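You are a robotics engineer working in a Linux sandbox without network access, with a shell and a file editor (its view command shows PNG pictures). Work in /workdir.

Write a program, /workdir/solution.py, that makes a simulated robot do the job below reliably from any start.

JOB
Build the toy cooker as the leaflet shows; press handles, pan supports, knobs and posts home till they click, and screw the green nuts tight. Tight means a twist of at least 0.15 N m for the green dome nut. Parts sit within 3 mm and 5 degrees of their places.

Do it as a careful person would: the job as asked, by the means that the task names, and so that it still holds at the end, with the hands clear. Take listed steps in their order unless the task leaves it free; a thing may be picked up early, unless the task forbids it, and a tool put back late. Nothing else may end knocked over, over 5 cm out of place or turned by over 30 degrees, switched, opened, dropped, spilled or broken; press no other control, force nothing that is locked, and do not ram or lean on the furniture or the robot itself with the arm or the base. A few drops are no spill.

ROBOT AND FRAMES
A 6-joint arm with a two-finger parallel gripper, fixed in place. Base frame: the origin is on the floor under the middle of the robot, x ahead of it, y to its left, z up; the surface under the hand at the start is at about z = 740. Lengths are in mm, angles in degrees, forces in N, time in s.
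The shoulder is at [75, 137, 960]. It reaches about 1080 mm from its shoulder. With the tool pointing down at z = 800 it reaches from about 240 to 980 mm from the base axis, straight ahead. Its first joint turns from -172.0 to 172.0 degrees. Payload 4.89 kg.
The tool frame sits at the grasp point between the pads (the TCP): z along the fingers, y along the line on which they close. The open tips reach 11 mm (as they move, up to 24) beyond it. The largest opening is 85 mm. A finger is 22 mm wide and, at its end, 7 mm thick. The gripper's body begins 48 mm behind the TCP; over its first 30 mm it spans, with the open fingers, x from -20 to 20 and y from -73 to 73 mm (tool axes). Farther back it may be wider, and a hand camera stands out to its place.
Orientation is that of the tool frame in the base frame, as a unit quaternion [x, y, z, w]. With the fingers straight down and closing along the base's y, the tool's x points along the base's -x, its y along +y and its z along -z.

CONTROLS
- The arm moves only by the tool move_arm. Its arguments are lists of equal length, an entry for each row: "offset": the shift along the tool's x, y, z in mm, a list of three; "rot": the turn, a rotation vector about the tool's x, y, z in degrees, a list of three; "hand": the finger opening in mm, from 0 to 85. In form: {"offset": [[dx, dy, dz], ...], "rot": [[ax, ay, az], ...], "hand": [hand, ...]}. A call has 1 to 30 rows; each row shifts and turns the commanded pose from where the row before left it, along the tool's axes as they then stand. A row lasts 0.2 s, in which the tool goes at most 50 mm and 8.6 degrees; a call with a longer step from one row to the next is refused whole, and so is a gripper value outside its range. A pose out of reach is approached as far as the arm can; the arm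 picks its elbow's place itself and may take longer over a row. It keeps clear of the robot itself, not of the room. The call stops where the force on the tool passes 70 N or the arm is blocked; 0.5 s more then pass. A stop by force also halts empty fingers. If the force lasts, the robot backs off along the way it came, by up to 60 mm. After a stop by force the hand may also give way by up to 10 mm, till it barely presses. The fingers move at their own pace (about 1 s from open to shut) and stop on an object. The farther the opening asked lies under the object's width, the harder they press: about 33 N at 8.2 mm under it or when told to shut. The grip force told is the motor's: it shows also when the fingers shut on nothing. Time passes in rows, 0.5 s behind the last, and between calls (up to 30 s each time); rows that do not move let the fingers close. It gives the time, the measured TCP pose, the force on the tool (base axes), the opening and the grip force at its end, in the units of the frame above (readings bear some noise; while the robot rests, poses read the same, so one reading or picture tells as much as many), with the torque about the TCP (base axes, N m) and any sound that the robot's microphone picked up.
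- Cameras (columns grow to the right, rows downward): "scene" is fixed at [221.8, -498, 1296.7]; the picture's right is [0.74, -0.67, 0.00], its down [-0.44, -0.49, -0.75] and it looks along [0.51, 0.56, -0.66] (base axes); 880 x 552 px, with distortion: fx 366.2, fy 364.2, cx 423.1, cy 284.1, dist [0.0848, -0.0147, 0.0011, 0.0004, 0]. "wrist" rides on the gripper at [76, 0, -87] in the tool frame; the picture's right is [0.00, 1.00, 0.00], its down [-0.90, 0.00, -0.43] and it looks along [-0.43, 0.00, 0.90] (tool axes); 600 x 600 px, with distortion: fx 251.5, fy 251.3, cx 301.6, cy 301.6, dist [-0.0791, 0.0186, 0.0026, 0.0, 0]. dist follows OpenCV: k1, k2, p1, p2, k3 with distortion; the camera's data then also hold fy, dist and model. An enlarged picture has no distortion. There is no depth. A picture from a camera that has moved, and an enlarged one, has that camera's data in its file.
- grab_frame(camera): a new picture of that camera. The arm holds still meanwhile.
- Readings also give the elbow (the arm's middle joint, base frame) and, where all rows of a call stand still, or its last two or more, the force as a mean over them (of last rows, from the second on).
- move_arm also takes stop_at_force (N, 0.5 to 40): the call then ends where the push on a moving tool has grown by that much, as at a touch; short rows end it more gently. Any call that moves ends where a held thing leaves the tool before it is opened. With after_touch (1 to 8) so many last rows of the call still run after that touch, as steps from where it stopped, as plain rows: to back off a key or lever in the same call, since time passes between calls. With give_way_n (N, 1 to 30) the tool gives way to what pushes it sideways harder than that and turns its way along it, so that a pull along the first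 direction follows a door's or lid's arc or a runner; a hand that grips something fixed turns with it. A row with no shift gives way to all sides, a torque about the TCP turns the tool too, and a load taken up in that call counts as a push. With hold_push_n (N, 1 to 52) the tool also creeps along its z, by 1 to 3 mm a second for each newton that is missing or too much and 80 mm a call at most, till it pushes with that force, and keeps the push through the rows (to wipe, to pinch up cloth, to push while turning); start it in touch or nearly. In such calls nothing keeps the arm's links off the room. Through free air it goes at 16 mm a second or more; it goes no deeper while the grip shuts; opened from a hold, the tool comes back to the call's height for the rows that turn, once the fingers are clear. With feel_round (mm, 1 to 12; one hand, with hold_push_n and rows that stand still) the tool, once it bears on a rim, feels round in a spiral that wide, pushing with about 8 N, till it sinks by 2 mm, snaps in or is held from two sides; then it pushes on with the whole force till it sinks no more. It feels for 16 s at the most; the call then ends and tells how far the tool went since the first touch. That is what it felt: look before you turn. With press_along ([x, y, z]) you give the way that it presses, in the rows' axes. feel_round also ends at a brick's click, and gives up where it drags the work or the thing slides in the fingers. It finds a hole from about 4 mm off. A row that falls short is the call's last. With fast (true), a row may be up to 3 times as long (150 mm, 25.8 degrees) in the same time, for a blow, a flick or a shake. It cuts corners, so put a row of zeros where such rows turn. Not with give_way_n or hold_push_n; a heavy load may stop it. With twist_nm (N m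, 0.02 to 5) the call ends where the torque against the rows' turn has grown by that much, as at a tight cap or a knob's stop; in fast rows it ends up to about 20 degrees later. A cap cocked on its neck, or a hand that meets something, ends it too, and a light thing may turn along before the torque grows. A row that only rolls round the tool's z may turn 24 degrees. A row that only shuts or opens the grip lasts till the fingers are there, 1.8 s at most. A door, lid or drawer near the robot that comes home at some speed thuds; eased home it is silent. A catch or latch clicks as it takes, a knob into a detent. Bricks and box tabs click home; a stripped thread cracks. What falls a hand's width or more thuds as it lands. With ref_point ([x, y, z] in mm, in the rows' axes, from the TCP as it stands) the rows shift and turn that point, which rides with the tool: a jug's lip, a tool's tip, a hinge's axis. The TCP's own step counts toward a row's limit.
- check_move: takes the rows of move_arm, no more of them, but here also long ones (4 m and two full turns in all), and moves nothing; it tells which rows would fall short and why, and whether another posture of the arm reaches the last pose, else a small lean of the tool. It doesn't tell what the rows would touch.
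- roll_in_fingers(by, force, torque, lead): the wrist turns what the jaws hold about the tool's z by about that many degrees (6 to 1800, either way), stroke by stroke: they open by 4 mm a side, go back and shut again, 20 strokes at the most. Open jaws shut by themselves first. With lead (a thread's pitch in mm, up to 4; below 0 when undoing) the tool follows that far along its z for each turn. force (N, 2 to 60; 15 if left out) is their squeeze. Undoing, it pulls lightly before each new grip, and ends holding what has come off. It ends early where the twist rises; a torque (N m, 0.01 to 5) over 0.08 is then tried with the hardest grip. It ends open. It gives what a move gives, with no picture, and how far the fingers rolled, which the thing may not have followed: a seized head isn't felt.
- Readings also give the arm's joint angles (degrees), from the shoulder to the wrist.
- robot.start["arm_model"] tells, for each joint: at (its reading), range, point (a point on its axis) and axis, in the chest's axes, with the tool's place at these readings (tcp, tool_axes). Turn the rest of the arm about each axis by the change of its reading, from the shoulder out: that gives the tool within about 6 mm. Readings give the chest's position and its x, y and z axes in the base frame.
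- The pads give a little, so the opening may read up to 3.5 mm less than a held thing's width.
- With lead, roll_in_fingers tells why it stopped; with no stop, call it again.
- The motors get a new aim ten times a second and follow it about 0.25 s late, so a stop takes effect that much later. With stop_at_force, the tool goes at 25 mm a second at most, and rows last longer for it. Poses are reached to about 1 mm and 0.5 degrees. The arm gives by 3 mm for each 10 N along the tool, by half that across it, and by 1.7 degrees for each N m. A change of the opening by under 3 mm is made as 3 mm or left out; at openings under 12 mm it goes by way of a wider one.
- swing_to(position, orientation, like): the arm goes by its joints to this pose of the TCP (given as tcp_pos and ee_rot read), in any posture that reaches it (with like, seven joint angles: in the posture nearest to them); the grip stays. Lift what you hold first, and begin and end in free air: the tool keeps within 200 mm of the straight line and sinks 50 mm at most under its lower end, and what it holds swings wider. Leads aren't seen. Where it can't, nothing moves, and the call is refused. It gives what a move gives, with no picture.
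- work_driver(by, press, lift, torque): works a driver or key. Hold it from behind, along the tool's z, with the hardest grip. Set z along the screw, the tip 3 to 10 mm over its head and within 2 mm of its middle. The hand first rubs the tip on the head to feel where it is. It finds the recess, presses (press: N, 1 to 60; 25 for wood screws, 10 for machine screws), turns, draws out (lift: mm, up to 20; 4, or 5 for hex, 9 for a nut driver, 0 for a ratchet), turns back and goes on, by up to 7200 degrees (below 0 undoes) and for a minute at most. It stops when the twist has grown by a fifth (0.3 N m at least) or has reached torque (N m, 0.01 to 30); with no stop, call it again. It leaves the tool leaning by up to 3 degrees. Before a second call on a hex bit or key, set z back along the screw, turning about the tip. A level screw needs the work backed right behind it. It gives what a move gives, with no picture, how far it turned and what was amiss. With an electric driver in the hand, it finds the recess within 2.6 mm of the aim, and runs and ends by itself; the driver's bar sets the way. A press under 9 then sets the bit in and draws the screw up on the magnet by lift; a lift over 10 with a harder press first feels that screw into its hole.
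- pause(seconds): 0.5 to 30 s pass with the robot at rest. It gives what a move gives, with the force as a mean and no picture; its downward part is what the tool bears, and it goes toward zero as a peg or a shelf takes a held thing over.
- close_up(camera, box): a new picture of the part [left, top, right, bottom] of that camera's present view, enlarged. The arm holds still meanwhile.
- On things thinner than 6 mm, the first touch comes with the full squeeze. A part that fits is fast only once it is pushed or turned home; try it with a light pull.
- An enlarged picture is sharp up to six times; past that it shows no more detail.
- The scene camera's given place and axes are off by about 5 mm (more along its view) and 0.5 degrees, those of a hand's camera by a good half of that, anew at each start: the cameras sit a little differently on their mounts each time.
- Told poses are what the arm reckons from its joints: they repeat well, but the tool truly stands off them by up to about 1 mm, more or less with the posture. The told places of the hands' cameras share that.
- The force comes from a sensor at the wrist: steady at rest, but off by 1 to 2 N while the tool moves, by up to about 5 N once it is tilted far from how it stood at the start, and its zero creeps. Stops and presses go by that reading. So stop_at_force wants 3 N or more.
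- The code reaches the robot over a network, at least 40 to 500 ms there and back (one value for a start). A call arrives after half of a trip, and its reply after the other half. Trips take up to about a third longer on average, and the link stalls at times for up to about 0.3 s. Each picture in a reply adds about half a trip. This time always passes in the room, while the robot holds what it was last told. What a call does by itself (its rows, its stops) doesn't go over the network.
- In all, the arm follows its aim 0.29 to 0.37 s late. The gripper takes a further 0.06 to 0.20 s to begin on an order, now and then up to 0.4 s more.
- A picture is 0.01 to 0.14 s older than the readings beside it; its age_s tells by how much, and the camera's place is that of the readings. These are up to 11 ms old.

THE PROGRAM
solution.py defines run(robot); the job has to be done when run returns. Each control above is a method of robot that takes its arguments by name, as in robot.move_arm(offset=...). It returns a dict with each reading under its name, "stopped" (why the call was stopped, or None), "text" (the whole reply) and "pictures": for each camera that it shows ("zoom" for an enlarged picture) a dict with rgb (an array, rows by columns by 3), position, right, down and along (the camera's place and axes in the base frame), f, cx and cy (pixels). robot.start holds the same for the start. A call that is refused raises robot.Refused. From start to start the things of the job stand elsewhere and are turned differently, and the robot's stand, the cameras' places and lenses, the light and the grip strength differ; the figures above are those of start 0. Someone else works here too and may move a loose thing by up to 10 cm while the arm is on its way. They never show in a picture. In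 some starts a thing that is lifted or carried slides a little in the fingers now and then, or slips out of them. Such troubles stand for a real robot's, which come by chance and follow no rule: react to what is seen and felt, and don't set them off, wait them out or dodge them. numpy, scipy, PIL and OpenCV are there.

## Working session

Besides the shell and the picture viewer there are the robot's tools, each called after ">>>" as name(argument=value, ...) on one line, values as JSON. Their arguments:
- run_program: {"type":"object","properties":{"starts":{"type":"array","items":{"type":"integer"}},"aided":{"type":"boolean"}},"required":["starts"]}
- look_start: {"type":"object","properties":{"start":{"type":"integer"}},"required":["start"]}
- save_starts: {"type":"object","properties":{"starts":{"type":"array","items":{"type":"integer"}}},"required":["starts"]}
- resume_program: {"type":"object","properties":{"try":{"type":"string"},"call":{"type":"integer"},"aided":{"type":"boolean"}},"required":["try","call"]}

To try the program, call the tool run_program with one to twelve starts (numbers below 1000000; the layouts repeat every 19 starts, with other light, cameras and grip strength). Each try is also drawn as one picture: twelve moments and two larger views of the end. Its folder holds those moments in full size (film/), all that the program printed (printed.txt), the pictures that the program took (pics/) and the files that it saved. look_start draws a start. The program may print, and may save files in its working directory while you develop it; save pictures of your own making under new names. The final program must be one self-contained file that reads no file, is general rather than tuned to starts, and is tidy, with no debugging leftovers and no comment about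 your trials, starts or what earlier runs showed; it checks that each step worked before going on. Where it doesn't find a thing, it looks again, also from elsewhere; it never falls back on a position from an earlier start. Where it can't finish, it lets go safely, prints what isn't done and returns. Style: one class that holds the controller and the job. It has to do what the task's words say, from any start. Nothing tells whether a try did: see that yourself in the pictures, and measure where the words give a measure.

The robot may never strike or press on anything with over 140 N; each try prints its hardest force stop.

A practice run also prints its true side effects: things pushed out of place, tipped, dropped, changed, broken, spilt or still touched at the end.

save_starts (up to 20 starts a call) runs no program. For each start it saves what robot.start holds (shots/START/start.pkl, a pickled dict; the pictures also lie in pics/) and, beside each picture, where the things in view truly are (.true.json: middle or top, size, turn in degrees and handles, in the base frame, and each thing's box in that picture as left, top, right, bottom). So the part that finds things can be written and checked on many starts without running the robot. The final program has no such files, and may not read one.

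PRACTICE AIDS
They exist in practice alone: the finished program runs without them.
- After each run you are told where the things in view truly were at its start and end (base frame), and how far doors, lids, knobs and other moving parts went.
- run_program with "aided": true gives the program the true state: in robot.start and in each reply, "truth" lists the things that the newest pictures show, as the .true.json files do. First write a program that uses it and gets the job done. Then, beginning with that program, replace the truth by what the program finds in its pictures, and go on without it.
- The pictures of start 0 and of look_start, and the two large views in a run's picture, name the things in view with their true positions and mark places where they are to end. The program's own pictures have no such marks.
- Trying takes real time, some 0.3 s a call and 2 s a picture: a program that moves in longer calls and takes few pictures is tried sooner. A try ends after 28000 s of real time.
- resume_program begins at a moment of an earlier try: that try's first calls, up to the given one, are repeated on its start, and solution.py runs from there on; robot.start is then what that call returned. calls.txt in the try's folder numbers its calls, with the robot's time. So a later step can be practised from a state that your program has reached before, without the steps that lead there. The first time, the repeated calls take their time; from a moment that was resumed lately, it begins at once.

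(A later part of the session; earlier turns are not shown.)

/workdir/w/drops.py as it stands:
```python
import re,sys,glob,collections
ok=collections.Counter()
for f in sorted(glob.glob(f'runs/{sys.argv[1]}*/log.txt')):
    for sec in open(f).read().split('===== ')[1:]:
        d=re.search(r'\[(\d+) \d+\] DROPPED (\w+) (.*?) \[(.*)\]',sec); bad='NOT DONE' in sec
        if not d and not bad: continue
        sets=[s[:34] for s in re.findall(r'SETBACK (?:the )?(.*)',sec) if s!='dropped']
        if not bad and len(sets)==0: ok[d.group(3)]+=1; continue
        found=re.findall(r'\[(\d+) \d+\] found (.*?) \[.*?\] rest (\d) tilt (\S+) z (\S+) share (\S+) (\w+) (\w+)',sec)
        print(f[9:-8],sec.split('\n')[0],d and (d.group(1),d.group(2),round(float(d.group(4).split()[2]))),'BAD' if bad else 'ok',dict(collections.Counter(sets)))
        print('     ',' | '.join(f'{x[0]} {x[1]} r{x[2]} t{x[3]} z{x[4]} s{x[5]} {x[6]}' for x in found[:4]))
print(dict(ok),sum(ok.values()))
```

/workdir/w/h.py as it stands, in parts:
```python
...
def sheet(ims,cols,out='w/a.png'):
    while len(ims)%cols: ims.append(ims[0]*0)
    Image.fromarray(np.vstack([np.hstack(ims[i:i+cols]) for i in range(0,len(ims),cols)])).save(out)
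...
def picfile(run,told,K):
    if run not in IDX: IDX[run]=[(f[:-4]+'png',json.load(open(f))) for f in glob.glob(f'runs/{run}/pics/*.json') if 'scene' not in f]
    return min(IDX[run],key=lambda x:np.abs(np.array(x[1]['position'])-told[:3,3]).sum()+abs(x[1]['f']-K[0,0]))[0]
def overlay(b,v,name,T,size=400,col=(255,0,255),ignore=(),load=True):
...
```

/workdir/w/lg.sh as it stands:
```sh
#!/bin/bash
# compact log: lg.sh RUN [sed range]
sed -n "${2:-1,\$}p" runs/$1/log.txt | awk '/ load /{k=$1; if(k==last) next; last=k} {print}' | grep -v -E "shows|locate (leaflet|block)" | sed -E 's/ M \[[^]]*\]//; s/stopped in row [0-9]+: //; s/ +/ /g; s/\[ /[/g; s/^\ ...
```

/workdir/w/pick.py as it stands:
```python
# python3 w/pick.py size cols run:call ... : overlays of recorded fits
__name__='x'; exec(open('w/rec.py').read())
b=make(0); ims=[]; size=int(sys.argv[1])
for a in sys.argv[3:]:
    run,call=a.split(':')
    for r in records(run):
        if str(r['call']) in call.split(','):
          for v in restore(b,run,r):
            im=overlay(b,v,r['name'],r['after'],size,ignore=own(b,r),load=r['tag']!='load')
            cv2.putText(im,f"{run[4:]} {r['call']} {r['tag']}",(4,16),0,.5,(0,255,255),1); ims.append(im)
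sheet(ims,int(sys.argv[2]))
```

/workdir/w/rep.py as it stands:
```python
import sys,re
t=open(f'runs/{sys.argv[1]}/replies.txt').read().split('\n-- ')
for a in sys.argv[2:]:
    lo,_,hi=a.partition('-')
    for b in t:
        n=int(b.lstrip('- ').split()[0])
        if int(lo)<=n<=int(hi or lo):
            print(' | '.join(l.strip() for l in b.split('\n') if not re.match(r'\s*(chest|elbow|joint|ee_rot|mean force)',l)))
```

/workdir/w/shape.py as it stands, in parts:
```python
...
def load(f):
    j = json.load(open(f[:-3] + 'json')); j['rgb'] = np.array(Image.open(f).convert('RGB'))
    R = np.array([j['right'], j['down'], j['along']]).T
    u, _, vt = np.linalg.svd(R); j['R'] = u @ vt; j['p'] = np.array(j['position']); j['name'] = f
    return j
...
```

View /workdir/w/a.png

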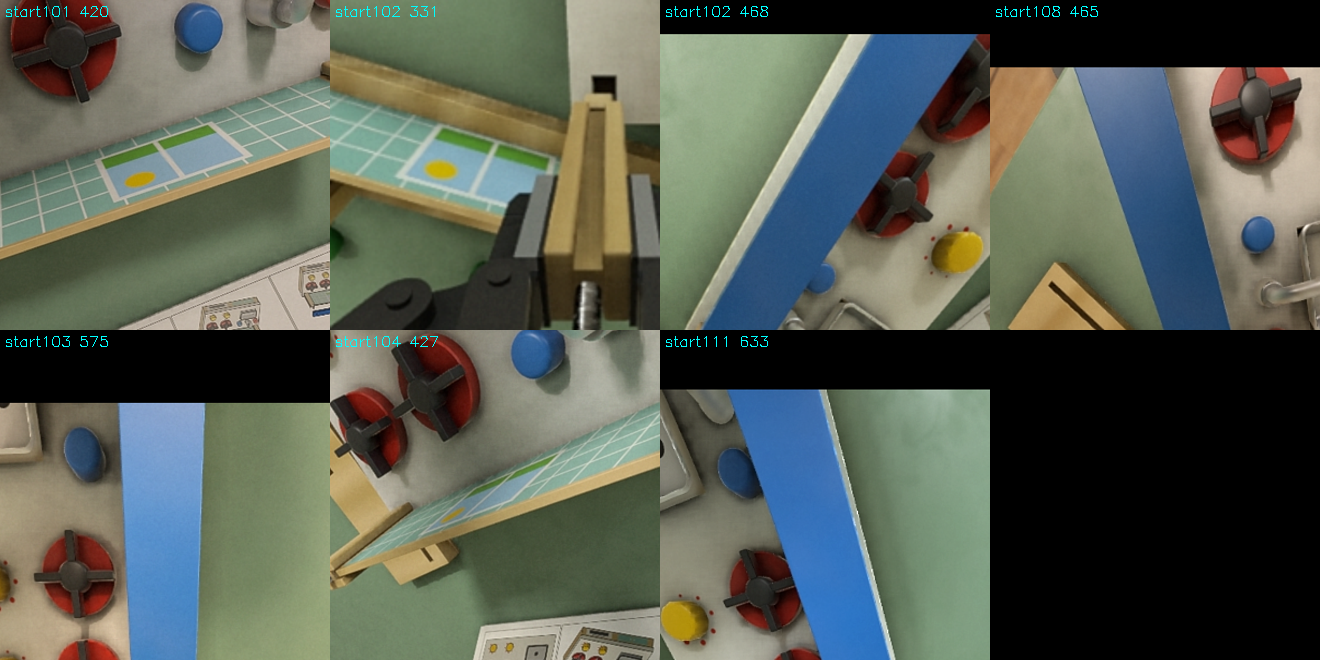

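```bash
cd /workdir && cat > w/side.py <<'E'
exec(open('w/h.py').read())
import os
ims=[]
for run,p,deg,lo,hi in [('029_start102',(531,-174,844),-74,420,600),('029_start108',(521,-226,844),-28,420,600),('029_start101',(635,-158,788),0,0,380),('029_start102',(515,-369,788),-3,0,380),('029_start108',(605,-365,788),0,0,380),('029_start104',(775,-151,788),6,0,380)]:
  for sgn in (1,-1):
    p=np.array(p,float); nrm=sgn*np.array([-np.sin(np.radians(deg)),np.cos(np.radians(deg)),0]); c=[]
    for f in glob.glob(f'runs/{run}/pics/*.json'):
        n=int(os.path.basename(f).split('_')[0])
        if 'true' in f or not lo<=n<=hi: continue
        j=json.load(open(f)); d=p-j['position']; z=d@j['along']
        if z<20: continue
        u,v=j['cx']+j['f']*(d@j['right'])/z,j['cy']+j['f']*(d@j['down'])/z
        if 60<u<540 and 60<v<430: c.append((min(j['f']/z,2)*(-d@nrm)/np.linalg.norm(d),f,u,v,j['f']/z,n))
    if not c or max(c)[0]<=0: continue
    _,f,u,v,s,n=max(c); r=95*s
    im=Image.open(f[:-4]+'png').convert('RGB').crop((int(u-r),int(v-r),int(u+r),int(v+r))).resize((260,260),Image.BICUBIC)
    im=np.array(im); cv2.putText(im,f"{run[9:]} {n} side {sgn}",(4,16),0,.5,(0,255,255),1); ims.append(im)
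sheet(ims,4)
E
python3 w/side.py
```

```text
(no output)
```

View /workdir/w/a.png

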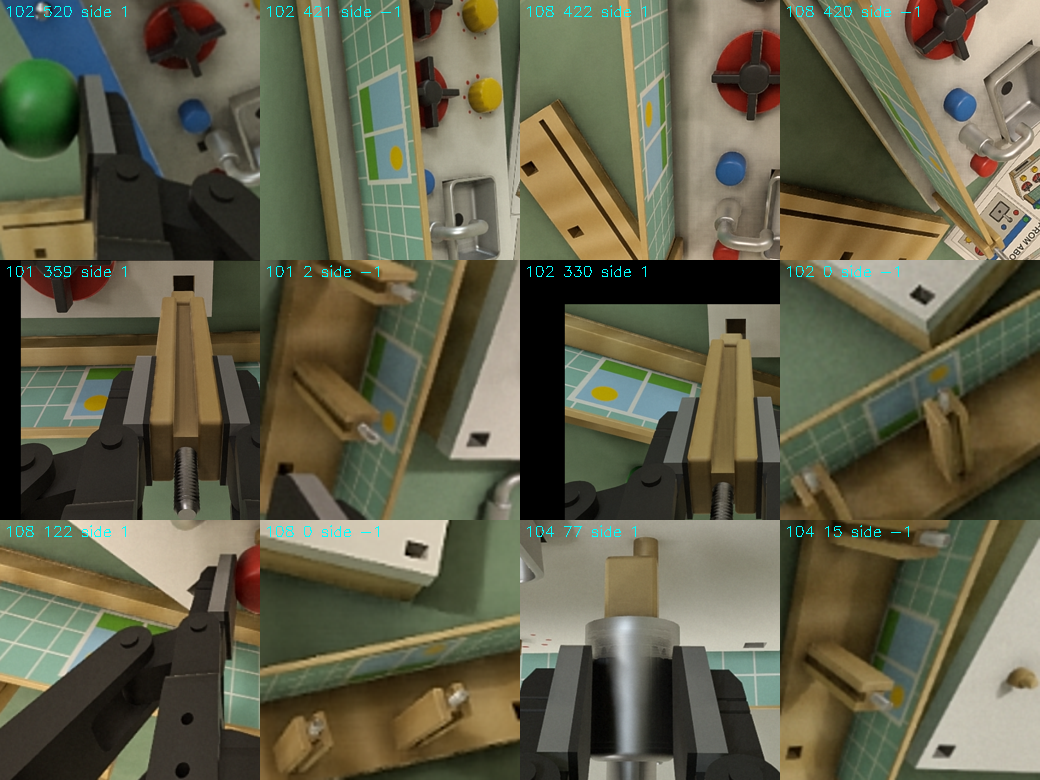

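```bash
cd /workdir && cat src/60_plan.py src/70_hands.py
```

```text
    # --------------------------------------------------------------------------------- planning

    def lookout(self, thing, T):
        """The pose back from a grip at which the finger tips are clear over the thing."""
        top = carry(thing.pose, self.part_cloud(thing.name))[:, 2].max()
        return T @ pose(z=-max(55, (top + 40 - T[2, 3]) / max(-T[2, 2], 0.4)))

    def room_along(self, poses, opening, ignore=()):
        room = np.inf
        for T in poses:
            if room > 0:
                room = min(room, self.clearance(T, opening, ignore, close=True))
        return room

    def room_to_take(self, thing, hold, ignore=()):
        T = self.footing(thing) @ hold.approach
        room = self.room_along((T, self.lookout(thing, T), shifted(T, 30 * UP)), hold.ajar, [thing, *ignore])
        if room > 0 and hold.skew:
            own = self.gap(carry(T, self.hand_cloud(hold.ajar)), thing).min()
            room = room if own > 3 else min(room, own)
        return room

    def best_seat(self, name, seat, load, ajar):
        """Of the turns that give the same seat, the one with most room for the hand, which
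        bears the part at the pose load; and that room."""
        what, body = KINDS[name], self.find("body")
        best, best_room, best_score = None, -np.inf, -np.inf
        for yaw in range(0, 360, what.turn or 15):
            place = seat @ pose(yaw=yaw)
            T = body.pose @ place @ inverse(load)
            room = self.room_along((T, shifted(T, (what.entry + 25) * UP), T @ pose(z=-28)), ajar)
            if room > 0:
                score = min(room, 15) - abs(self.joints_for(T)[5]) / 60
                if score > best_score:
                    best, best_room, best_score = place, room, score
        return best, best_room

    def seat_grips(self, name, rest, seat, need, dearest):
        """The grips with which a part that rests so can be brought to its seat."""
        rooms, good = {}, []
        for hold in () if rest.tips else rest.holds:
            if hold.cost > dearest or hold.skew or (name == "nut" and hold.lean):
                continue
            key = (hold.width, hold.lean, hold.cost if KINDS[name].turn < 180 else id(hold))
            if key not in rooms:
                rooms[key] = self.best_seat(name, seat, inverse(hold.pose) @ rest.pose, hold.ajar)[1]
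            if rooms[key] >= need:
                good.append(hold)
        return good

    def best_grip(self, thing, holds, need, ignore=()):
        """Of these grips, the plainest and roomiest that the thing's place allows, or None."""
        best, best_score = None, -np.inf
        for hold in sorted(holds, key=lambda h: h.cost):
            if 13 - hold.cost <= best_score:
                break
            room = self.room_to_take(thing, hold, ignore)
            if room >= need:
                T = self.footing(thing) @ hold.approach
                tried = sum(np.linalg.norm((T - S)[:3, 3]) + 60 * np.linalg.norm((T - S)[:3, 2])
                            + 60 * np.linalg.norm(np.cross(T[:3, 1], S[:3, 1])) < 20 for S in self.blocked)
                score = (min(room, 24) / 4 + 0.7 * min(room, 10) - hold.cost
                         - abs(self.joints_for(T)[5]) / 200 - 20 * tried)
                if score > best_score:
                    best, best_score = hold, score
        return best

    def layby(self, thing, hold, serving):
        """A pose on the free table into which a grip can lay a thing, and in which it can be taken
        in one of the grips that serving gives for its new rest."""
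        name, load = thing.name, inverse(hold.pose) @ thing.rest.pose
        turned = hold.pose @ pose(pitch=-hold.turn) @ load
        corners = carry(turned, KINDS[name].corners)
        stance = shifted(turned, -np.r_[corners[:, :2].mean(0), corners[:, 2].min()])
        holds = serving(self.thing(name, stance).rest)
        x, y = np.meshgrid(np.arange(350, 900, 25.0), np.arange(-700, 700, 25.0))
        spots = np.c_[x.ravel(), y.ravel(), np.full(x.size, self.table_z + 5)]
        reach = np.linalg.norm((spots - self.shoulder)[:, :2], axis=1)
        spots = spots[self.on_table(spots, 70) & (reach > 420) & (reach < 830)]
        worth = self.distance(spots, [thing]).clip(max=70) - np.linalg.norm(spots - thing.pose[:3, 3], axis=1) / 30
        yaws = yaw_of(self.footing(thing)) + hold.skew + np.array(sorted(range(-180, 180, 20), key=abs))
        topples = abs(hold.turn) > 90
        for _ in range(16 if holds else 0):
            spot = spots[worth.argmax()]
            worth[np.linalg.norm(spots - spot, axis=1) < 70] = -np.inf
            for yaw in yaws:
                T = pose(*spot[:2], self.table_z, yaw) @ stance
                cloud, tool = carry(T, self.part_cloud(name)), T @ inverse(load)
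                if (self.on_table(cloud, 30 + 50 * topples).all()
                        and self.distance(cloud, [thing]).min() > 20 + 25 * topples
                        and self.room_along((tool, tool @ pose(z=-60), shifted(tool, 30 * UP)),
                                            hold.ajar, [thing]) > 10
                        and (topples or self.best_grip(self.thing(name, T), holds, 12, [thing]))):
                    return T
        return None

    def plan(self, thing, seat):
        """A grip for a part, and where to lay it down first if no grip serves both its place
        and its seat; None if there is no way."""
        name, rest = thing.name, thing.rest
        standing = name in ("post", "panel") and rest is KINDS[name].rests[0]
        for need, dearest, tight in ((5.0, 5, False), (3.0, 25, False), (3.0, 25, True)):
            def serving(rest):
                return rest.tips or self.seat_grips(name, rest, seat, need / 2, dearest)

            ways = [cramped([*rest.holds, *rest.spares])] if tight else [serving(rest), rest.holds]
            for holds in ways[:not tight] if standing else ways:
                hold = self.best_grip(thing, holds, need)
                if hold and holds is ways[0] and not (tight or rest.tips):
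                    return SimpleNamespace(thing=thing, hold=hold, layby=None)
                layby = self.layby(thing, hold, serving) if hold else None
                if layby is not None:
                    return SimpleNamespace(thing=thing, hold=hold, layby=layby)
        return None

    def stroke(self, thing):
        """A stroke of the shut fingers that brings a thing into the open or tips it off its edge:
        where it begins, behind the thing or else on its top, and its shift."""
        what, ignore = KINDS[thing.name], [thing, thing.host]
        cloud = carry(thing.pose, np.r_[self.cloud(what.shape, 4), what.corners])
        middle, tight, strokes = cloud.mean(0), min(self.distance(cloud, ignore).min(), 0) - 3, []
        for way in lathe([(1, 0)], sides=72):
            rooms = [self.distance(cloud + far * way, ignore).min() for far in (12, 30, 55)]
            if min(rooms) < tight or not self.on_table(middle + 55 * way, 30):
                continue
            worth = (min(rooms[2], 40) + 20 * abs(way @ thing.pose[:3, 2])
                     - np.linalg.norm(middle + 55 * way - self.table.pose[:3, 3]) / 10)
            for aside in (0, -4, 4, -8, 8, -12, 12, -16, 16):
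                start = middle + aside * np.cross(UP, way)
                lane = cloud[abs((cloud - start) @ np.cross(UP, way)) < 9]
                if len(lane):
                    along, top = (lane - start) @ way, lane[:, 2].max()
                    for ahead, z, bonus in ((along.min() - 16, max(top - 8, cloud[:, 2].min() + 6.5), 25),
                                            (along[lane[:, 2] > top - 1.5].max(), top, 0)):
                        tips = np.r_[(start + ahead * way)[:2], z + finger_tip(0)]
                        strokes.append((worth + bonus - abs(aside), tips, (45 + bonus) * way))
        for _, tips, shift in sorted(strokes, key=lambda stroke: -stroke[0])[:400]:
            poses = [pose(*tips, np.degrees(np.arctan2(shift[1], shift[0])) + yaw) @ DOWN for yaw in range(0, 360, 45)]
            rooms = [self.room_along([shifted(T, way) for way in (0 * UP, shift, shift / 2, 40 * UP)], 0, ignore)
                     for T in poses]
            if max(rooms) > 2:
                return poses[np.argmax(np.minimum(rooms, 20))], shift
        raise Setback(f"no way to get at the {thing.name}")

    # ---------------------------------------------------------------------------------- looking

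    def look_at(self, thing):
        """Takes a thing's place anew from close by. If it is not there, it is given up for lost."""
        view = self.close_view(carry(thing.pose, self.part_cloud(thing.name)), 18)
        shifts = np.r_[[0 * UP], lathe([(6, 0)], sides=6), lathe([(12, 0)], sides=2)]
        fit = max((self.fit([view], thing.name, shifted(thing.pose, shift), [4, 4, 0, 0, 0, 5],
                            (5, 2.5, 1.2, 0.8), [thing])
                   for shift in carry(pose(yaw=yaw_of(self.footing(thing))), shifts)),
                  key=lambda fit: fit.merit)
        self.debug("look", thing.name, untwist(inverse(self.footing(thing)) @ fit.pose @ inverse(thing.rest.pose)), "share %.2f" % fit.share, fit.worth, fit.points)
        self.record("look", [view], thing.name, thing.pose, fit.pose)
        if fit.share > 0.35 or fit.share > 0.25 and apart(fit.pose, thing.pose)[0] < 3:
            thing.pose = fit.pose
        elif not thing.examined:
            self.give_up(thing, "is not where it was")
        thing.examined = False

    def give_up(self, thing, why):
        self.things, self.lost = self.others(thing), thing
        raise Setback(f"the {thing.name} {why}")

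    def load_view(self):
        return self.close_view(carry(self.tool() @ self.held.pose, self.part_cloud(self.held.name)), 14)

    def fit_load(self, view, starts, spread, reaches=(5, 2.5, 1.2, 0.7)):
        """The best fit of the load, as a pose in the hand, from starts that are moved between
        the pads: level, along the fingers and swung."""
        held, tool = self.held, self.tool_in(view)
        lean = np.degrees(np.arctan2(-tool[2, 0], -tool[2, 2]))
        pads = tool @ pose(z=finger_tip(held.hold.width) - 6, pitch=lean)
        starts = [shifted(pads @ pose(x, pitch=swing) @ inverse(pads) @ tool @ held.pose, z * tool[:3, 2])
                  for x, z, swing in starts]
        fit = max((self.fit([view], held.name, T, spread, reaches, axes=pads) for T in starts),
                  key=lambda fit: fit.merit)
        self.debug("load", held.name, untwist(inverse(pads) @ fit.pose @ inverse(tool @ held.pose) @ pads).round(1), round(fit.share, 2), fit.worth, fit.points)
        self.record("load", [view], held.name, tool @ held.pose, fit.pose)
        fit.pose = inverse(tool) @ fit.pose
        return fit

    def look_at_load(self):
        """Takes anew how the load lies in the fingers: about as it was or, if it clearly fits
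        better so, slid or swung between the pads."""
        held, view = self.held, self.load_view()
        across, up, roll, pitch, yaw = (0.7, 3, 3, 3, 3) if held.name == "spout" else (1.5, 1.5, 0.7, 1.5, 1.5)
        swing = 4.0 if KINDS[held.name].span > 45 else 0.7
        fit = self.fit_load(view, [(0, 0, 0)], [across, 1, up, roll, pitch, yaw], (3, 1.5, 0.7))
        for starts in ([(0, 0, 0)], [(0, z, 0) for z in (5, 10, 15, 20, 25, -5, -10, -15)],
                       [(0, 3, 3 * swing), (0, 3, -3 * swing)]):
            other = self.fit_load(view, starts, [0 if held.name == "nut" else 2 * across, 1, 4, roll, swing, yaw])
            if other.merit > fit.merit + 0.3 * fit.points:
                fit = other
        if fit.share > 0.25:
            held.pose = fit.pose

    def look_across(self):
        """Fits the load where its depth in the fingers is known."""
        return self.fit_load(self.load_view(), [(x, 0, 0) for x in (0, -5, 5)], [3, 1, 0, 0.7, 0, 1.5])

    def look_at_body(self):
        """Takes the body's place anew, as the hand's camera sees it from here; tells how much of
        its outline is where it should be."""
        body, view = self.find("body"), self.wide_view()
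        fit = self.fit([view], "body", body.pose, [2, 2, 1, 0, 0, 0.7], (3, 1.5, 0.8), [body])
        self.debug("body", untwist(inverse(body.pose) @ fit.pose), "share %.2f" % fit.share)
        self.record("body", [view], "body", body.pose, fit.pose)
        if fit.share > 0.25:
            self.shift(body, fit.pose)
        return fit.share

    def follow_body(self):
        """Finds the body again from higher up, with the load in hand."""
        body, start, views = self.find("body"), self.aim, []
        for yaw in (0, 70, -70):
            T = pose(*start[:3, 3], yaw=yaw) @ shifted(start, -start[:3, 3])
            T = self.raised(T, max(start[2, 3] + 40, body.pose[2, 3] + 150))
            if self.clearance(T, self.opening, load=True) > 10:
                self.travel(T)
                views.append(self.wide_view())
        if not self.locate(body, views or [self.wide_view()]):
            raise Setback("the body is not in sight")

    def sits(self, thing, all_round=False):
        """Whether pictures, from here or from all round, show a part in its seat."""
        what = KINDS[thing.name]
        views = (self.look_round(carry(thing.pose, what.middle), what.span) if all_round
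                 else [self.close_view(carry(thing.pose, self.part_cloud(thing.name)), 10)])
        fit = self.fit(views, thing.name, thing.pose, [0.7, 0.7, 2, 2, 2, 2], (3, 1.5, 0.8), [thing])
        aside, height, angle = self.slip(thing, fit.pose)
        self.debug("sits", thing.name, np.array([aside, height, angle]), "share %.2f" % fit.share, fit.worth, fit.points)
        self.record("built", views, thing.name, thing.pose, fit.pose)
        seen = fit.worth > -0.25 * fit.points if thing.name == "panel" else fit.share > 0.3
        return seen and aside < 2.5 and height < (2.5 if thing.name == "nut" else 4) and angle < 4

    # --------------------------------------------------------------------------------- handling

    def take(self, thing, hold):
        """Picks a thing up and lifts it clear, unless a close look shows that there is no room."""
        self.opening = hold.ajar
        self.travel(self.lookout(thing, self.footing(thing) @ hold.approach))
        self.look_at(thing)
        if self.room_to_take(thing, hold) < 0:
            return
        T = self.footing(thing) @ hold.approach
        back = self.lookout(thing, T)
        self.move(back, still=1)
        if self.move(T, stop_at_force=8):
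            self.debug("stopped short", untwist(inverse(self.tool()) @ T))
            self.blocked.append(T)
            self.move(back)
            self.give_up(thing, "is in the fingers' way")
        self.trim(T, within=1.2)
        off = (inverse(self.tool()) @ T)[:3, 3] * [1, 0, 1]
        self.set_fingers(hold.width - 10)
        self.debug("grip", thing.name, "lean", hold.lean, "skew", hold.skew, "off", off, "width", self.now["grip_width"], "force", self.now["gripper_force"], self.now["wrist_force"])
        if not self.grips(hold) or self.now["grip_width"] > hold.width + 4:
            self.set_fingers(hold.ajar)
            self.move(back)
            self.give_up(thing, "did not come between the fingers as meant")
        self.things = self.others(thing)
        self.held = SimpleNamespace(name=thing.name, hold=hold, origin=thing,
                                    pose=pose(*off) @ inverse(hold.pose) @ thing.rest.pose)
        self.lift(30)

    def lift(self, height):
        """Lifts the load off what bears it. If it holds fast there, it is let go."""
        if self.move(shifted(self.aim, height * UP), step=3, stop_at_force=10):
            self.push(2)
            thing = self.thing(self.held.name, self.tool() @ self.held.pose)
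            self.let_go(thing)
            self.leave(thing)
            self.give_up(thing, "is stuck")

    def let_go(self, thing):
        """Opens the fingers on the load, which from now on is this thing."""
        held, self.held = self.held, None
        self.things.append(thing)
        self.set_fingers(held.hold.ajar)
        self.aim = self.tool()

    def leave(self, thing):
        """Draws the open hand back from a thing, then up."""
        back = self.aim @ pose(z=-40)
        up = self.raised(back, max(back[2, 3], self.lookout(thing, self.aim)[2, 3]))
        self.send(self.line(self.aim, back, 15) + self.line(back, up, 25), still=3)

    def over(self, T, height):
        """The tool's pose that holds the load so high over the pose T."""
        return shifted(T, height * UP) @ inverse(self.held.pose)

    def height(self, T):
        return (self.tool() @ self.held.pose)[2, 3] - T[2, 3]

    def push(self, force, **options):
        """Presses straight down, then eases off. Tells whether feeling round found a way in."""
        down = (-self.aim[2, :3]).round(4).tolist()
        sank = self.send([], still=5, hold_push_n=force, press_along=down, **options)
        self.send([], still=4, hold_push_n=2, press_along=down)
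        return sank

    def lay_down(self, T, host=None, doubt=False):
        """Lays the load down at the pose T, and looks how it lies if that is in doubt."""
        self.travel(self.over(T, 25))
        self.look_at_load()
        if host:
            self.lower(self.over(T, 18))
            self.trim(self.over(T, 18))
        else:
            self.move(self.over(T, self.height(T)))
        self.move(shifted(self.aim, -(self.height(T) + 4) * UP), step=3, stop_at_force=4)
        self.debug("laid", self.height(T), self.now["stopped"], self.now["wrist_force"])
        thing = self.thing(self.held.name, T, host)
        self.let_go(thing)
        self.leave(thing)
        if doubt or self.footing(thing)[2, 2] < 0.9:
            self.things = self.others(thing)
            self.examine(thing.name, [T])

    def drag(self, thing):
        """Slides a thing that no grip gets at over the table, and looks how it then lies."""
        T, shift = self.stroke(thing)
        self.set_fingers(0)
        self.travel(shifted(T, 25 * UP))
        self.move(shifted(T, -4 * UP), step=2, stop_at_force=3)
        self.debug("drag", thing.name, shift, self.tool()[2, 3] - T[2, 3], self.now["wrist_force"])
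        self.move(shifted(self.aim, shift), step=3, stop_at_force=12)
        self.debug("dragged", self.tool()[:3, 3] - T[:3, 3], self.now["wrist_force"])
        self.move(shifted(self.aim, 50 * UP))
        self.things, self.opening = self.others(thing), 85.0
        self.examine(thing.name, [shifted(thing.pose, share * shift) for share in (0.8, 0)])

    def hover(self, seat):
        """Brings the load over its seat and looks at both; gives the pose that it is to take."""
        held = self.held
        for tries in range(3):
            place, _ = self.best_seat(held.name, seat, held.pose, held.hold.ajar)
            if place is None:
                raise Setback(f"no room at the seat of the {held.name}")
            self.travel(self.over(self.find("body").pose @ place, KINDS[held.name].entry + 24))
            self.look_at_load()
            if self.look_at_body() > (0.25 if tries else 0.5):
                return self.find("body").pose @ place
            self.follow_body()
        raise Setback("the body is not where it was")

    def gauge(self, T):
        """Sets the load down beside its way in: on the studs or, the panel, on the body. That
        presses it level and tells its depth in the fingers, which pictures leave open. Gives the
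        fit of a picture that is taken afterwards."""
        held, entry = self.held, KINDS[self.held.name].entry
        if held.name == "panel":
            beside, level = shifted(T, -24 * self.find("body").pose[:3, 1]), 0.0
        else:
            beside, level = max((shifted(T, side * self.aim[:3, 1]) for side in (-7, 7)),
                                key=lambda S: self.clearance(self.over(S, entry), held.hold.ajar)), entry
        self.move(self.over(beside, max(self.height(T), entry + 12)))
        self.lower(self.over(beside, level + 22))
        if not self.move(self.over(beside, level - 14), step=4, stop_at_force=5):
            self.move(self.over(beside, entry + 24), step=10)
            raise Setback(f"the {held.name} met nothing beside its seat")
        self.push(6)
        self.status("gauged", T)
        off = inverse(T) @ self.tool() @ held.pose
        held.pose = inverse(self.tool()) @ T @ pose(*off[:2, 3], level, yaw_of(off))
        self.move(shifted(self.aim, (entry + 12 - level) * UP), step=20)
        fit = self.look_across()
        if fit.share > 0.3:
            held.pose = fit.pose
        return fit

    def enter_small(self, T):
        """Lowers a small part into its seat, as far as the finger tips stay clear; a nut, to the
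        start of its thread. A low part that bears on the rim feels round. A tall one would only
        swing in the fingers, so it is lifted and tried a little to the side."""
        name, clicks = self.held.name, self.clicks
        entry, tall, inside = KINDS[name].entry, name in ("spout", "post"), 7 if name == "nut" else 4.5
        floor = max(T[2, 3], self.find("body").pose[2, 3]) + 1.2

        def leeway():
            return carry(self.tool(), self.hand_cloud(self.now["grip_width"]))[:, 2].min() - floor

        def under(height):
            return self.height(T) < height or self.clicks > clicks or leeway() < 1

        if name == "nut":
            self.gauge(T)
        for nudge in NUDGES if tall else NUDGES[:1]:
            above = self.over(shifted(T, T[:3, :2] @ nudge), entry + 4)
            self.lower(above)
            self.trim(above)
            self.status("above", T)
            self.move(shifted(self.aim, -min(entry + 7, leeway()) * UP), step=3, stop_at_force=4)
            self.status("down", T)
            if not under(1.5):
                self.push(8)
                self.status("pushed", T)
            if under(entry - 4):
                break
        if not under(inside) and under(entry - 4 if tall else entry + 6):
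            if self.push(10, feel_round=3.5) and name == "nut":
                inside = entry
            self.status("felt", T)
        return under(inside)

    def enter_long(self, T):
        """Lowers a long part into its seat. It swings in the fingers if an end catches, so it is
        looked at when just inside, and else lifted and tried a little to the side."""
        entry = KINDS[self.held.name].entry
        for nudge in NUDGES:
            before = self.gauge(T)
            above = shifted(T, T[:3, :2] @ nudge)
            self.lower(self.over(above, entry + 3))
            self.trim(self.over(above, entry + 3), lever=130)
            self.status("above", T)
            self.move(shifted(self.aim, -9 * UP), step=1.5, stop_at_force=4)
            self.status("down", T)
            after = self.look_across()
            level = after.share >= 0.5 * before.share and apart(after.pose, before.pose)[0] < 2.5
            if self.height(T) < entry - 4 and (level or before.share < 0.3):
                self.move(shifted(self.aim, -(self.height(T) + 3) * UP), step=4, stop_at_force=6)
                self.status("further", T)
                if self.height(T) < 3:
                    return True
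            self.lift(entry + 24 - self.height(T))
            self.look_at_load()
        return False

    def put(self, seat):
        """Brings the load to its seat, sets it in and looks whether it sits."""
        name, what = self.held.name, KINDS[self.held.name]
        T = self.hover(seat)
        clicks = self.clicks
        if not (self.enter_long(T) if what.span > 200 else self.enter_small(T)):
            self.lift(what.entry + 24 - self.height(T))
            raise Setback(f"the {name} did not go into its seat")
        self.status("pressed", T)
        thing = self.thing(name, T, self.find("body"), seat)
        self.let_go(thing)
        if name != "nut":
            self.leave(thing)
            thing.done = self.clicks > clicks or not what.clicks
            if not self.sits(thing, all_round=name == "panel"):
                self.give_up(thing, "does not sit as it should")
        return thing

    def press_home(self, thing):
        """Presses on a part's top with the shut fingers till it clicks."""
        top = carry(thing.pose, KINDS[thing.name].corners)[:, 2].max()
        poses = [pose(*thing.pose[:2, 3], top + finger_tip(0), yaw_of(self.aim) + 180 + yaw) @ DOWN
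                 for yaw in sorted(range(-180, 180, 30), key=abs)]
        T = max(poses, key=lambda T: min(self.clearance(T, 0, [thing], close=True), 10))
        self.set_fingers(0)
        self.travel(shifted(T, 14 * UP))
        self.move(shifted(T, -3 * UP), step=3, stop_at_force=6)
        clicks = self.clicks
        for force in (20, 35, 50):
            if self.clicks == clicks:
                self.push(force)
                self.debug("top press", force, self.tool()[2, 3] - T[2, 3], self.now["wrist_force"], self.clicks - clicks)
        height = self.tool()[2, 3] - T[2, 3]
        self.move(shifted(self.aim, 40 * UP))
        if self.clicks == clicks and not -4 < height < 2:
            self.give_up(thing, "did not click home")

    def screw(self, nut):
        """Screws a nut down on its stud till it is tight."""
        body, hold = self.find("body"), grip(2 * DOME[0][0], 6.5, 0)
        self.opening = hold.ajar
        home = nut.examined and self.slip(nut, body.pose @ nut.seat)[1] < 2
        if apart(self.aim, nut.pose)[0] > 45:
            place, _ = self.best_seat("nut", nut.seat, inverse(hold.pose), hold.ajar)
            if place is None:
                raise Setback("no room at the nut")
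            self.travel(shifted(body.pose @ place @ hold.pose, 50 * UP))
            if self.look_at_body() < 0.25:
                raise Setback("the body is not where it was")
        nut.pose = body.pose @ nut.seat
        T = pose(*nut.pose[:3, 3], yaw_of(self.aim) + 180) @ hold.pose
        for _ in range(6):
            self.lower(T)
            self.trim(T, within=0.7)
            self.call("roll_in_fingers", by=1800, force=20, torque=0.25, lead=1.0)
            self.aim = self.tool()
            self.debug("rolled", {k: v for k, v in self.now.items() if k in ("stopped", "tcp_pos", "grip_width")}, self.now["text"].split("fingers rolled")[-1][:22].split())
            if self.now["stopped"]:
                break
        tight = "torque asked" in (self.now["stopped"] or "")
        self.leave(nut)
        if not (tight and (home or self.sits(nut))):
            self.give_up(nut, "is not screwed home")
```

```bash
cd /workdir && python3 w/drops.py 028 2>&1 | tail -12; for s in 93 94 95 96 97 98 99 100; do echo "== $s"; tail -3 runs/028_start$s/printed.txt | cut -c1-200; done
```

```text
      603 red handle r0 t2.6 z-0.1 s1.0 None | 683 red handle r1 t0.9 z0.2 s0.89 None
start96 3 blue handle ('740', 'carry', 843) BAD {"blue handle is in the fingers' way": 4}
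      811 blue handle r2 t1.6 z0.6 s0.97 None | 837 blue handle r2 t1.5 z0.6 s0.88 None | 863 blue handle r2 t0.8 z0.4 s0.91 None | 955 blue handle r2 t1.2 z0.4 s0.92 None
start97 15 nut ('766', 'carry', 938) ok {'nut slipped out of the fingers': 1}
      757 nut r0 t2.3 z1.4 s0.99 None | 792 nut r1 t0.4 z1.3 s0.94 None
start98 7 support ('405', 'carry', 902) ok {'support did not come between the f': 1}
      396 support r0 t0.0 z-0.2 s0.89 None | 428 support r1 t32.3 z12.6 s0.76 None | 478 support r0 t0.1 z-0.3 s0.96 None
start98 13 rail ('725', 'carry', 938) ok {'rail did not go into its seat': 1}
      776 rail r0 t28.8 z49.7 s0.95 None
start99 9 knob ('513', 'carry', 891) BAD {'knob did not come between the fing': 1, 'knob is not in sight': 3}
      569 knob r0 t22.2 z57.2 s0.36 body | 595 knob r1 t39.9 z63.5 s0.36 body
{'red handle': 5, 'ring': 11, 'support': 10, 'knob': 10, 'post': 5, 'rail': 6, 'nut': 13, 'blue handle': 1, 'sink': 3, 'spout': 4} 68
== 93
NOT DONE 1 spout
NOT DONE 2 red handle
end at 8117.4 cpu 2017 ['sink', 'spout', 'red handle']
== 94
NOT DONE 9 knob
end at 5086.9 cpu 1024 ['knob']
== 95
NOT DONE 1 spout
NOT DONE 3 blue handle
end at 6635.4 cpu 1417 ['spout', 'blue handle']
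== 96
NOT DONE 0 sink
NOT DONE 3 blue handle
end at 6032.6 cpu 943 ['sink', 'blue handle']
== 97
end at 2210.3 cpu 172 []
== 98
end at 2991.6 cpu 297 []
== 99
NOT DONE 9 knob
end at 3614.9 cpu 542 ['knob']
== 100
NOT DONE 1 spout
end at 4651.7 cpu 914 ['spout']
```

```bash
cd /workdir && cat src/50_survey.py | sed -n '150,402p'
```

```text
                    views.append(self.wide_view())
                    break
        return views

    def calibrate(self, views):
        """Finds how the hand camera sits on its mount: so that all pictures agree on the body."""
        body = self.find("body")
        marks = np.concatenate([slab(300 * k, 190 * k, 0, 0)[::2] for k in (0.3, 0.8)])
        guesses = []
        for view in views:
            spots = self.spot([view], "body", [body.rest], 1, region=(body.pose[:2, 3] - 240, (480, 480)),
                              ignore=[body])
            T = spots[0][1] if spots else body.pose
            ray = T[:3, 3] - self.camera(view)[:3, 3]
            guesses.append([shifted(T, share * ray) for share in (0, -0.05, 0.05)])
        for reaches in ((8, 4, 2), (3, 1.5, 1.0)):
            fits = [max((self.fit([view], "body", T, [6, 6, 8, 1.5, 1.5, 2], reaches, [body]) for T in starts),
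                        key=lambda fit: fit.share) for view, starts in zip(views, guesses)]
            seen = [(view, self.project(view, carry(fit.pose, marks)))
                    for view, fit in zip(views, fits) if fit.share > 0.6]
            self.debug("calibration shares", [round(f.share, 2) for f in fits])
            if len(seen) < 4:
                raise Setback("the body is not where it was seen")

            def misfit(v):
                self.mount_error = twist(v[:6])
                points = carry(pose(*v[6:]), marks)
                return np.concatenate([(self.project(view, points) - uv).ravel() / 0.3
                                       for view, uv in seen] + [v[:6] / [3, 3, 8, 0.5, 0.5, 0.5]])

            start = np.r_[untwist(self.mount_error), body.pose[:3, 3], yaw_of(body.pose)]
            answer = least_squares(misfit, start, loss="soft_l1", f_scale=2.0).x
            scatter = 0.3 * np.std(misfit(answer)[:-6])
            self.debug("mount", answer.round(2), "rms px", round(scatter, 2))
            if scatter > 1.5:
                raise Setback("the pictures of the body disagree")
            body.pose = pose(*answer[6:])
            guesses = [[body.pose]] * len(views)
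        self.table_z = body.pose[2, 3] - body.rest.pose[2, 3]

    def survey(self):
        """Finds the table and the large things, calibrates the camera, then finds the parts."""
        self.mount_error = np.eye(4)
        views = self.tour()
        self.learn_table(views)
        self.chart_fixtures(views)
        self.calibrate(self.circle_body())
        body = self.find("body").pose
        self.chart_fixtures(views)
        moved = apart(body, self.find("body").pose)[0] > 5
        self.find("body").pose = body
        self.chart_parts(views)
        self.surveyed, self.unsure = True, moved or any(map(self.missing, KINDS))

    # ------------------------------------------------------------- looking for what has strayed

    def shows(self, views, thing):
        """Whether the pictures show a thing's paint where it is thought to be."""
        what, painted, filled = KINDS[thing.name], 0, 1e-6
        for view in views:
            inside = self.silhouette(view, thing.pose, [s for s in what.shape if s.paint == what.paint]) > 0
            inside &= ~self.cover(view, self.maskers(None, self.table_z + 40, [thing]))
            painted, filled = painted + self.painted(view, what.paint)[inside].sum(), filled + inside.sum()
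        self.debug("shows", thing.name, round(painted / filled, 2), round(filled))
        return painted > 0.42 * filled

    def look_round(self, point, span):
        """Enlarged pictures, from sides far apart, of what lies round a point."""
        poses = [pose(*point, yaw=yaw, pitch=lean) @ DOWN @ pose(yaw=roll) @ pose(x=-15, z=-95 - 0.45 * span)
                 for lean, yaws in ((0, 1), (18, 8), (36, 8)) for yaw in range(0, 360, 360 // yaws)
                 for roll in range(0, 360, 60)]
        poses = [T for T in poses if self.clearance(T, self.opening) > 25]
        eyes = np.array([carry(T, self.mount[:3, 3]) for T in poses]).reshape(-1, 3)
        ways = (eyes - point) / np.linalg.norm(eyes - point, axis=1, keepdims=True)
        ball = point + 0.25 * span * np.r_[lathe([(1, 0)], sides=6), [UP]]
        merit = (np.array([-self.hidden(eye, ball).mean() for eye in eyes]) - (ways[:, 2] < 0.72)
                 - np.array([abs(self.joints_for(T)[5]) for T in poses]) / 900)
        novelty, views = 2 * ways[:, 2], []
        for _ in range(min(4, len(poses))):
            best = np.argmax(merit + novelty)
            novelty = np.minimum(novelty, np.linalg.norm(ways - ways[best], axis=1))
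            self.travel(poses[best])
            views.append(self.close_view([point], 0.6 * span + 22))
        return views

    def patch(self, view, paint, T, name):
        """The pixels of a paint that no known thing accounts for round a thing at the pose T, and
        the pixels that are free to judge; both at a fifth of the picture's size."""
        what = KINDS[name]
        z = carry(T, what.corners)[:, 2].min() + 8 if paint == "wood" else np.inf
        free = ~self.cover(view, self.maskers(paint, z))
        shown = self.painted(view, paint) & free
        if paint == "steel":
            busy = self.painted(view, "busy") & ~free & ~self.cover(view)
            shown, free = shown | busy, ~self.cover(view)
        shown = ndimage.binary_fill_holes(ndimage.binary_closing(shown[::5, ::5], iterations=2))
        labels, _ = ndimage.label(shown)
        ball = solids(None, *tube([0 * UP] * 2, what.span / 2 + 8))
        sizes = np.bincount(labels[self.silhouette(view, T @ pose(*what.middle), ball, 5) > 0], minlength=2)[1:]
        return np.isin(labels, 1 + np.flatnonzero(sizes > max(0.25 * sizes.max(), 20))), free[::5, ::5]

    def likely_poses(self, views, name, T):
        """The poses in which a thing would best fill the patches of its paints round the pose T."""
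        what, patches, rays = KINDS[name], [], []
        shapes = {paint: [s for s in what.shape if s.paint == paint and not s.mark] for paint in (what.paint, "wood")}
        for view, (paint, shape) in itertools.product(views, shapes.items()):
            patch, free = self.patch(view, paint, T, name)
            if shape and patch.any():
                patches.append((view, shape, patch, free))
            if paint == what.paint and patch.any():
                way = self.camera(view)[:3, :3] @ np.linalg.solve(view.K, np.r_[5 * np.argwhere(patch).mean(0)[::-1], 1])
                rays.append((np.eye(3) - np.outer(way, way) / (way @ way), self.camera(view)[:3, 3]))
        if len(rays) < 2:
            return []
        centre = self.cloud(shapes[what.paint]).mean(0)
        point = np.linalg.solve(sum(P for P, _ in rays) + 1e-3 * np.eye(3),
                                sum(P @ eye for P, eye in rays) + 1e-3 * carry(T, centre))

        def overlap(S):
            fills = [(self.silhouette(view, S, shape, 5) > 0) & free for view, shape, _, free in patches]
            return sum((fill & patch).sum() / (fill | patch).sum() for fill, (_, _, patch, _) in zip(fills, patches))

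        def best(poses, most):
            return sorted(poses, key=overlap, reverse=True)[:most]

        rng = np.random.default_rng(0)
        turns = [twist(np.r_[0, 0, 0, v]) for v in Rotation.random(500, random_state=0).as_rotvec(degrees=True)]
        groups = [best([pose(*point) @ R @ pose(*-centre) for R in group], most) for group, most in
                  [(turns, 5)] + [([pose(yaw=yaw) @ shifted(rest.pose, -rest.pose[:3, 3]) for yaw in range(0, 360, 10)], 1)
                                  for rest in what.rests]]
        poses = sum(groups, [])
        for size in (1, 0.7, 0.5, 0.3):
            poses = [best([S] + [S @ pose(*centre) @ twist(size * rng.normal(0, [4, 4, 4, 12, 12, 12])) @ pose(*-centre)
                                 for _ in range(20)], 1)[0] for S in poses]
        return poses

    def slots(self, name):
        """The free places that are meant for a kind of thing: (host, place) pairs."""
        return [(host, place) for host, places in ((self.find("body"), STEPS), (self.find("block"), RACKED))
                for part, place in places if part == name
                and not any(t.seat is place or t.name == name and self.slip(t, host.pose @ place)[0] < 10
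                            for t in self.things)]

    @staticmethod
    def slip(thing, T):
        """How far a thing is off a pose: sideways, upward and in angle."""
        poses = inverse(T) @ thing.pose @ KINDS[thing.name].twins
        off = poses[np.trace(poses, axis1=1, axis2=2).argmax()]
        return np.linalg.norm(off[:2, 3]), off[2, 3], apart(np.eye(4), off)[1]

    def spot_anywhere(self, views, name, rests, most, region=None):
        """The likeliest places within reach of a thing on the table, on the body and on the rack."""
        spots = self.spot(views, name, rests, most + 2, region)
        spots = [(score, T) for score, T in spots if apart(T, pose(*self.shoulder))[0] < 1080][:most]
        for host in (self.find("body"), self.find("block")):
            spots += self.spot(views, name, rests, most, region or (host.pose[:2, 3] - 220, (440, 440)), host=host)
        return spots

    def sunk(self, name, T):
        """How deep a thing would lie in the table, the body or the rack."""
        cloud = carry(T, self.part_cloud(name))
        return -min(0, cloud[:, 2].min() - self.table_z,
                    *(self.gap(cloud, self.find(host)).min() for host in ("body", "block")))

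    def recognise(self, views, name, T):
        """The best fit of a thing near the pose T. It is tried in its likely poses, jolted out of the
        best ones as long as none fits well, and at last turned over and round."""
        what, rng, fits = KINDS[name], np.random.default_rng(0), []
        for view in views if what.paint == "steel" else ():
            self.mask_seams(view)
        region = carry(T, what.middle)[:2] - what.span, (2 * what.span, 2 * what.span)
        slots = [host.pose @ place for host, place in self.slots(name) if apart(host.pose @ place, T)[0] < 80]
        deepest = 6 + max([self.sunk(name, S) for S in slots], default=0)

        def attempt(S, change=np.eye(4)):
            S = S @ pose(*what.middle) @ change @ pose(*-what.middle)
            fits.append(self.fit(views, name, S, [5, 5, 5, 12, 12, 12], (6, 3, 1.5)))
            fits[-1].sound = self.sunk(name, fits[-1].pose) < deepest
            fits.sort(key=lambda fit: (fit.sound, fit.worth), reverse=True)

        spots = [S for rest in what.rests for _, S in self.spot_anywhere(views, name, [rest], 1, region)]
        for S in [T] + slots + spots + self.likely_poses(views, name, T):
            attempt(S)
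        turns = [pose(yaw=yaw, roll=roll) for yaw in (0, 90, 180, 270) for roll in (0, 180)]
        jolt = np.r_[3 + np.ptp(what.corners, axis=0) / 14, [min(12, 1200 / what.span)] * 3]
        while len(fits) < 80 and fits[0].share < 0.85 and fits[0].worth > -0.5 * fits[0].points:
            attempt(rng.choice(fits[:4]).pose, twist(rng.normal(0, jolt)) @ turns[rng.integers(8) * (len(fits) % 2)])
        for S, turn in itertools.product([fits[0].pose], turns):
            attempt(S, turn)
        self.debug("examine", name, len(fits), [(round(f.share, 2), f.worth, round(float(f.pose[2, 2]), 2)) for f in fits[:4]])
        best = self.fit(views, name, fits[0].pose, [2, 2, 2, 4, 4, 4], (2, 1))
        best.share *= fits[0].sound * min(1, best.points / 300)
        self.record("examine", views, name, T, best.pose)
        return best

    def examine(self, name, poses):
        """Looks closely for a thing near these poses in turn, however it lies, and notes it where it
        fits best. Tells whether it was found."""
        what, best = KINDS[name], SimpleNamespace(share=0.0)
        for T in poses:
            for _ in range(2):
                middle = carry(T, what.middle)
                fit = self.recognise(self.look_round(middle, what.span), name, T)
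                T = fit.pose
                if fit.share < 0.3 or np.linalg.norm(carry(T, what.middle) - middle) < 0.3 * what.span + 15:
                    break
            best = max(best, fit, key=lambda fit: fit.share)
            if best.share > 0.6:
                break
        if best.share < 0.35:
            return False
        thing = self.thing(name, best.pose)
        base = self.footing(thing)
        for z in (self.table_z, self.find("body").pose[2, 3]):
            if base[2, 2] > 0.99 and abs(base[2, 3] - z) < 3:
                thing.pose = pose(*base[:2, 3], z, yaw_of(base)) @ thing.rest.pose
        cloud = carry(thing.pose, self.part_cloud(name))
        for host in (self.find("body"), self.find("block")):
            if cloud[:, 2].min() > self.table_z + 3 and self.gap(cloud, host).min() < 15:
                thing.host = host
        for host, place in self.slots(name):
            aside, height, angle = self.slip(thing, host.pose @ place)
            if host.name == "body" and aside < 2 + what.span / 50 and angle < 5 and height < (7 if name == "nut" else 3):
                thing.host, thing.seat = host, place
        thing.examined = True
        self.debug("found", name, thing.pose[:3, 3], "rest", [r is thing.rest for r in what.rests].index(True), "tilt", np.degrees(np.arccos(min(base[2, 2], 1))).round(1), "z", round(base[2, 3] - self.table_z, 1), "share", round(best.share, 2), thing.host and thing.host.name, thing.seat is not None)
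        self.things.append(thing)
        return True

    def seek(self, name, views):
        """Examines the places where the pictures show something like a thing that is missing,
        and the one where it was last."""
        what = KINDS[name]
        spots = self.spot_anywhere(views, name, what.rests[::-1], 3)
        if self.lost and self.lost.name == name:
            spots.append((0.4, self.lost.pose))
        spots += [(0.3, host.pose @ place) for host, place in self.slots(name) if what.paint == "wood"]
        spots.sort(key=lambda pair: -pair[0])
        self.debug("seek", name, [(round(s, 2), T[:3, 3].round().tolist()) for s, T in spots])
        return self.examine(name, [T for _, T in spots[:5]])

    def take_stock(self):
        """Looks whether everything is where it is thought to be, and seeks what is not."""
        views = self.tour()
        for name in FIXTURES:
            if not self.locate(self.find(name), views) and name == "body":
                raise Setback("the body is not in sight")
        self.things = [t for t in self.things if t.name in FIXTURES or t.host or t.name == "panel"
                       or self.shows(views, t)]
        for name in KINDS:
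            while self.missing(name) and self.seek(name, views):
                pass
        self.lost, self.unsure = None, False
```

```bash
cd /workdir && W=150 w/lg.sh 028_start96 '/^\[811 /,/^\[870 /' | head -40; grep -n '"body"' src/20_shapes.py; sed -n '/^BULK/,/^$/p' src/20_shapes.py
```

```text
811 examine blue handle 24 [(0.99, 689, -1.0), (0.99, 689, -1.0), (0.98, 688, -1.0), (0.98, 688, -1.0)]
811 found blue handle [756.31 162.35 758.66] rest 2 tilt 1.6 z 0.6 share 0.97 None False
814 drag blue handle [31.82 31.82 0. ] 0.04 [1.1, -0.2, 0.1]
815 dragged [30.37 31.34 -0.06] [0.4, -0.4, -0.8]
826 examine blue handle 15 [(0.97, 509, -1.0), (0.97, 506, -1.0), (0.96, 506, -1.0), (0.96, 503, -1.0)]
837 examine blue handle 24 [(0.92, 701, -1.0), (0.92, 701, -1.0), (0.92, 701, -1.0), (0.92, 699, -1.0)]
837 found blue handle [757.21 163.57 758.66] rest 2 tilt 1.5 z 0.6 share 0.88 None False
840 drag blue handle [34.47 28.93 0. ] -0.25 [1.1, -0.4, 0.1]
841 dragged [34.6 28.53 -0.16] [0.3, -0.6, -1.0]
852 examine blue handle 15 [(0.99, 476, -1.0), (0.98, 475, -1.0), (0.99, 475, -1.0), (0.98, 470, -1.0)]
863 examine blue handle 24 [(0.93, 722, -1.0), (0.93, 722, -1.0), (0.93, 721, -1.0), (0.93, 720, -1.0)]
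863 found blue handle [757.38 163.66 758.66] rest 2 tilt 0.8 z 0.4 share 0.91 None False
865 look blue handle [-0.16 -0.12 0. -0. 0. -0.14] share 0.99 122 122
870 grip blue handle lean 12 skew 0 off [0.14 0. 0.42] width 23.6 force 24.5 [1.0, -0.4, -0.6]
185:    "body": kind(body_shape(), "white", 360, [lying(pose(z=60))]),
239:FIXTURES = ("body", "leaflet", "block")
247:    "body": solids("white", slab(300, 190, -60, -18), box(-150, 150, -95, -63, -60, 0),
BULK = {
    "body": solids("white", slab(300, 190, -60, -18), box(-150, 150, -95, -63, -60, 0),
                   box(-150, 150, -7, 95, -60, 0), box(-150, -126.4, -95, 95, -60, 0),
                   box(-43.6, 150, -95, 95, -60, 0)) + PEGS,
    "leaflet": solids("white", np.r_[KINDS["leaflet"].corners, box(150, 150, -210, 210, 0, 0)]),
    "sink": solids("steel", slab(74, 52, 0, 5), *[slab(5, 58, 0, 32, x=x) for x in (-39.5, 39.5)],
                   *[slab(84, 4, 0, 32, y=y) for y in (-27, 27)]),
}
```

```bash
cd /workdir && python3 w/pick.py 300 4 028_start96:804,806,808,811,813 && python3 w/rep.py 028_start96 814-817 | cut -c1-420
```

```text
814 move_arm {'offset': [0.0, 0.0, 29.0], 'rot': 17, 'hand': 0.0, 'stop_at_force': 3} | time: 2370.0 | tcp_pos: [763.8, 170.3, 782.7] | wrist_force: [1.1, -0.2, 0.1] | wrist_torque: [0.01, 0.15, -0.01] | grip_width: 0.0 | gripper_force: 22.7 | stopped in row 15: the force on the tool changed by as much as was asked; the commanded pose now lies on the row's line, as far along as the tool got
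815 move_arm {'offset': [-45.0, -0.1, 0.1], 'rot': 17, 'hand': 0.0, 'stop_at_force': 12} | time: 2374.4 | tcp_pos: [795.7, 201.5, 782.6] | wrist_force: [0.4, -0.4, -0.8] | wrist_torque: [0.04, 0.1, -0.03] | grip_width: 0.0 | gripper_force: 23.4
816 move_arm {'offset': [-0.1, 0.2, -50.0], 'rot': 4, 'hand': 0.0} | time: 2376.1 | tcp_pos: [796.3, 201.6, 832.7] | wrist_force: [0.7, -0.4, -1.0] | wrist_torque: [0.04, 0.14, -0.03] | grip_width: 0.0 | gripper_force: 23.3
817 move_arm {'offset': [-18.5, -30.1, -15.2], 'rot': 10, 'hand': 85.0} | time: 2379.3 | tcp_pos: [829.1, 188.2, 845.5] | wrist_force: [0.5, -0.3, -1.7] | wrist_torque: [0.03, 0.19, -0.07] | grip_width: 85.2 | gripper_force: 0.0
```

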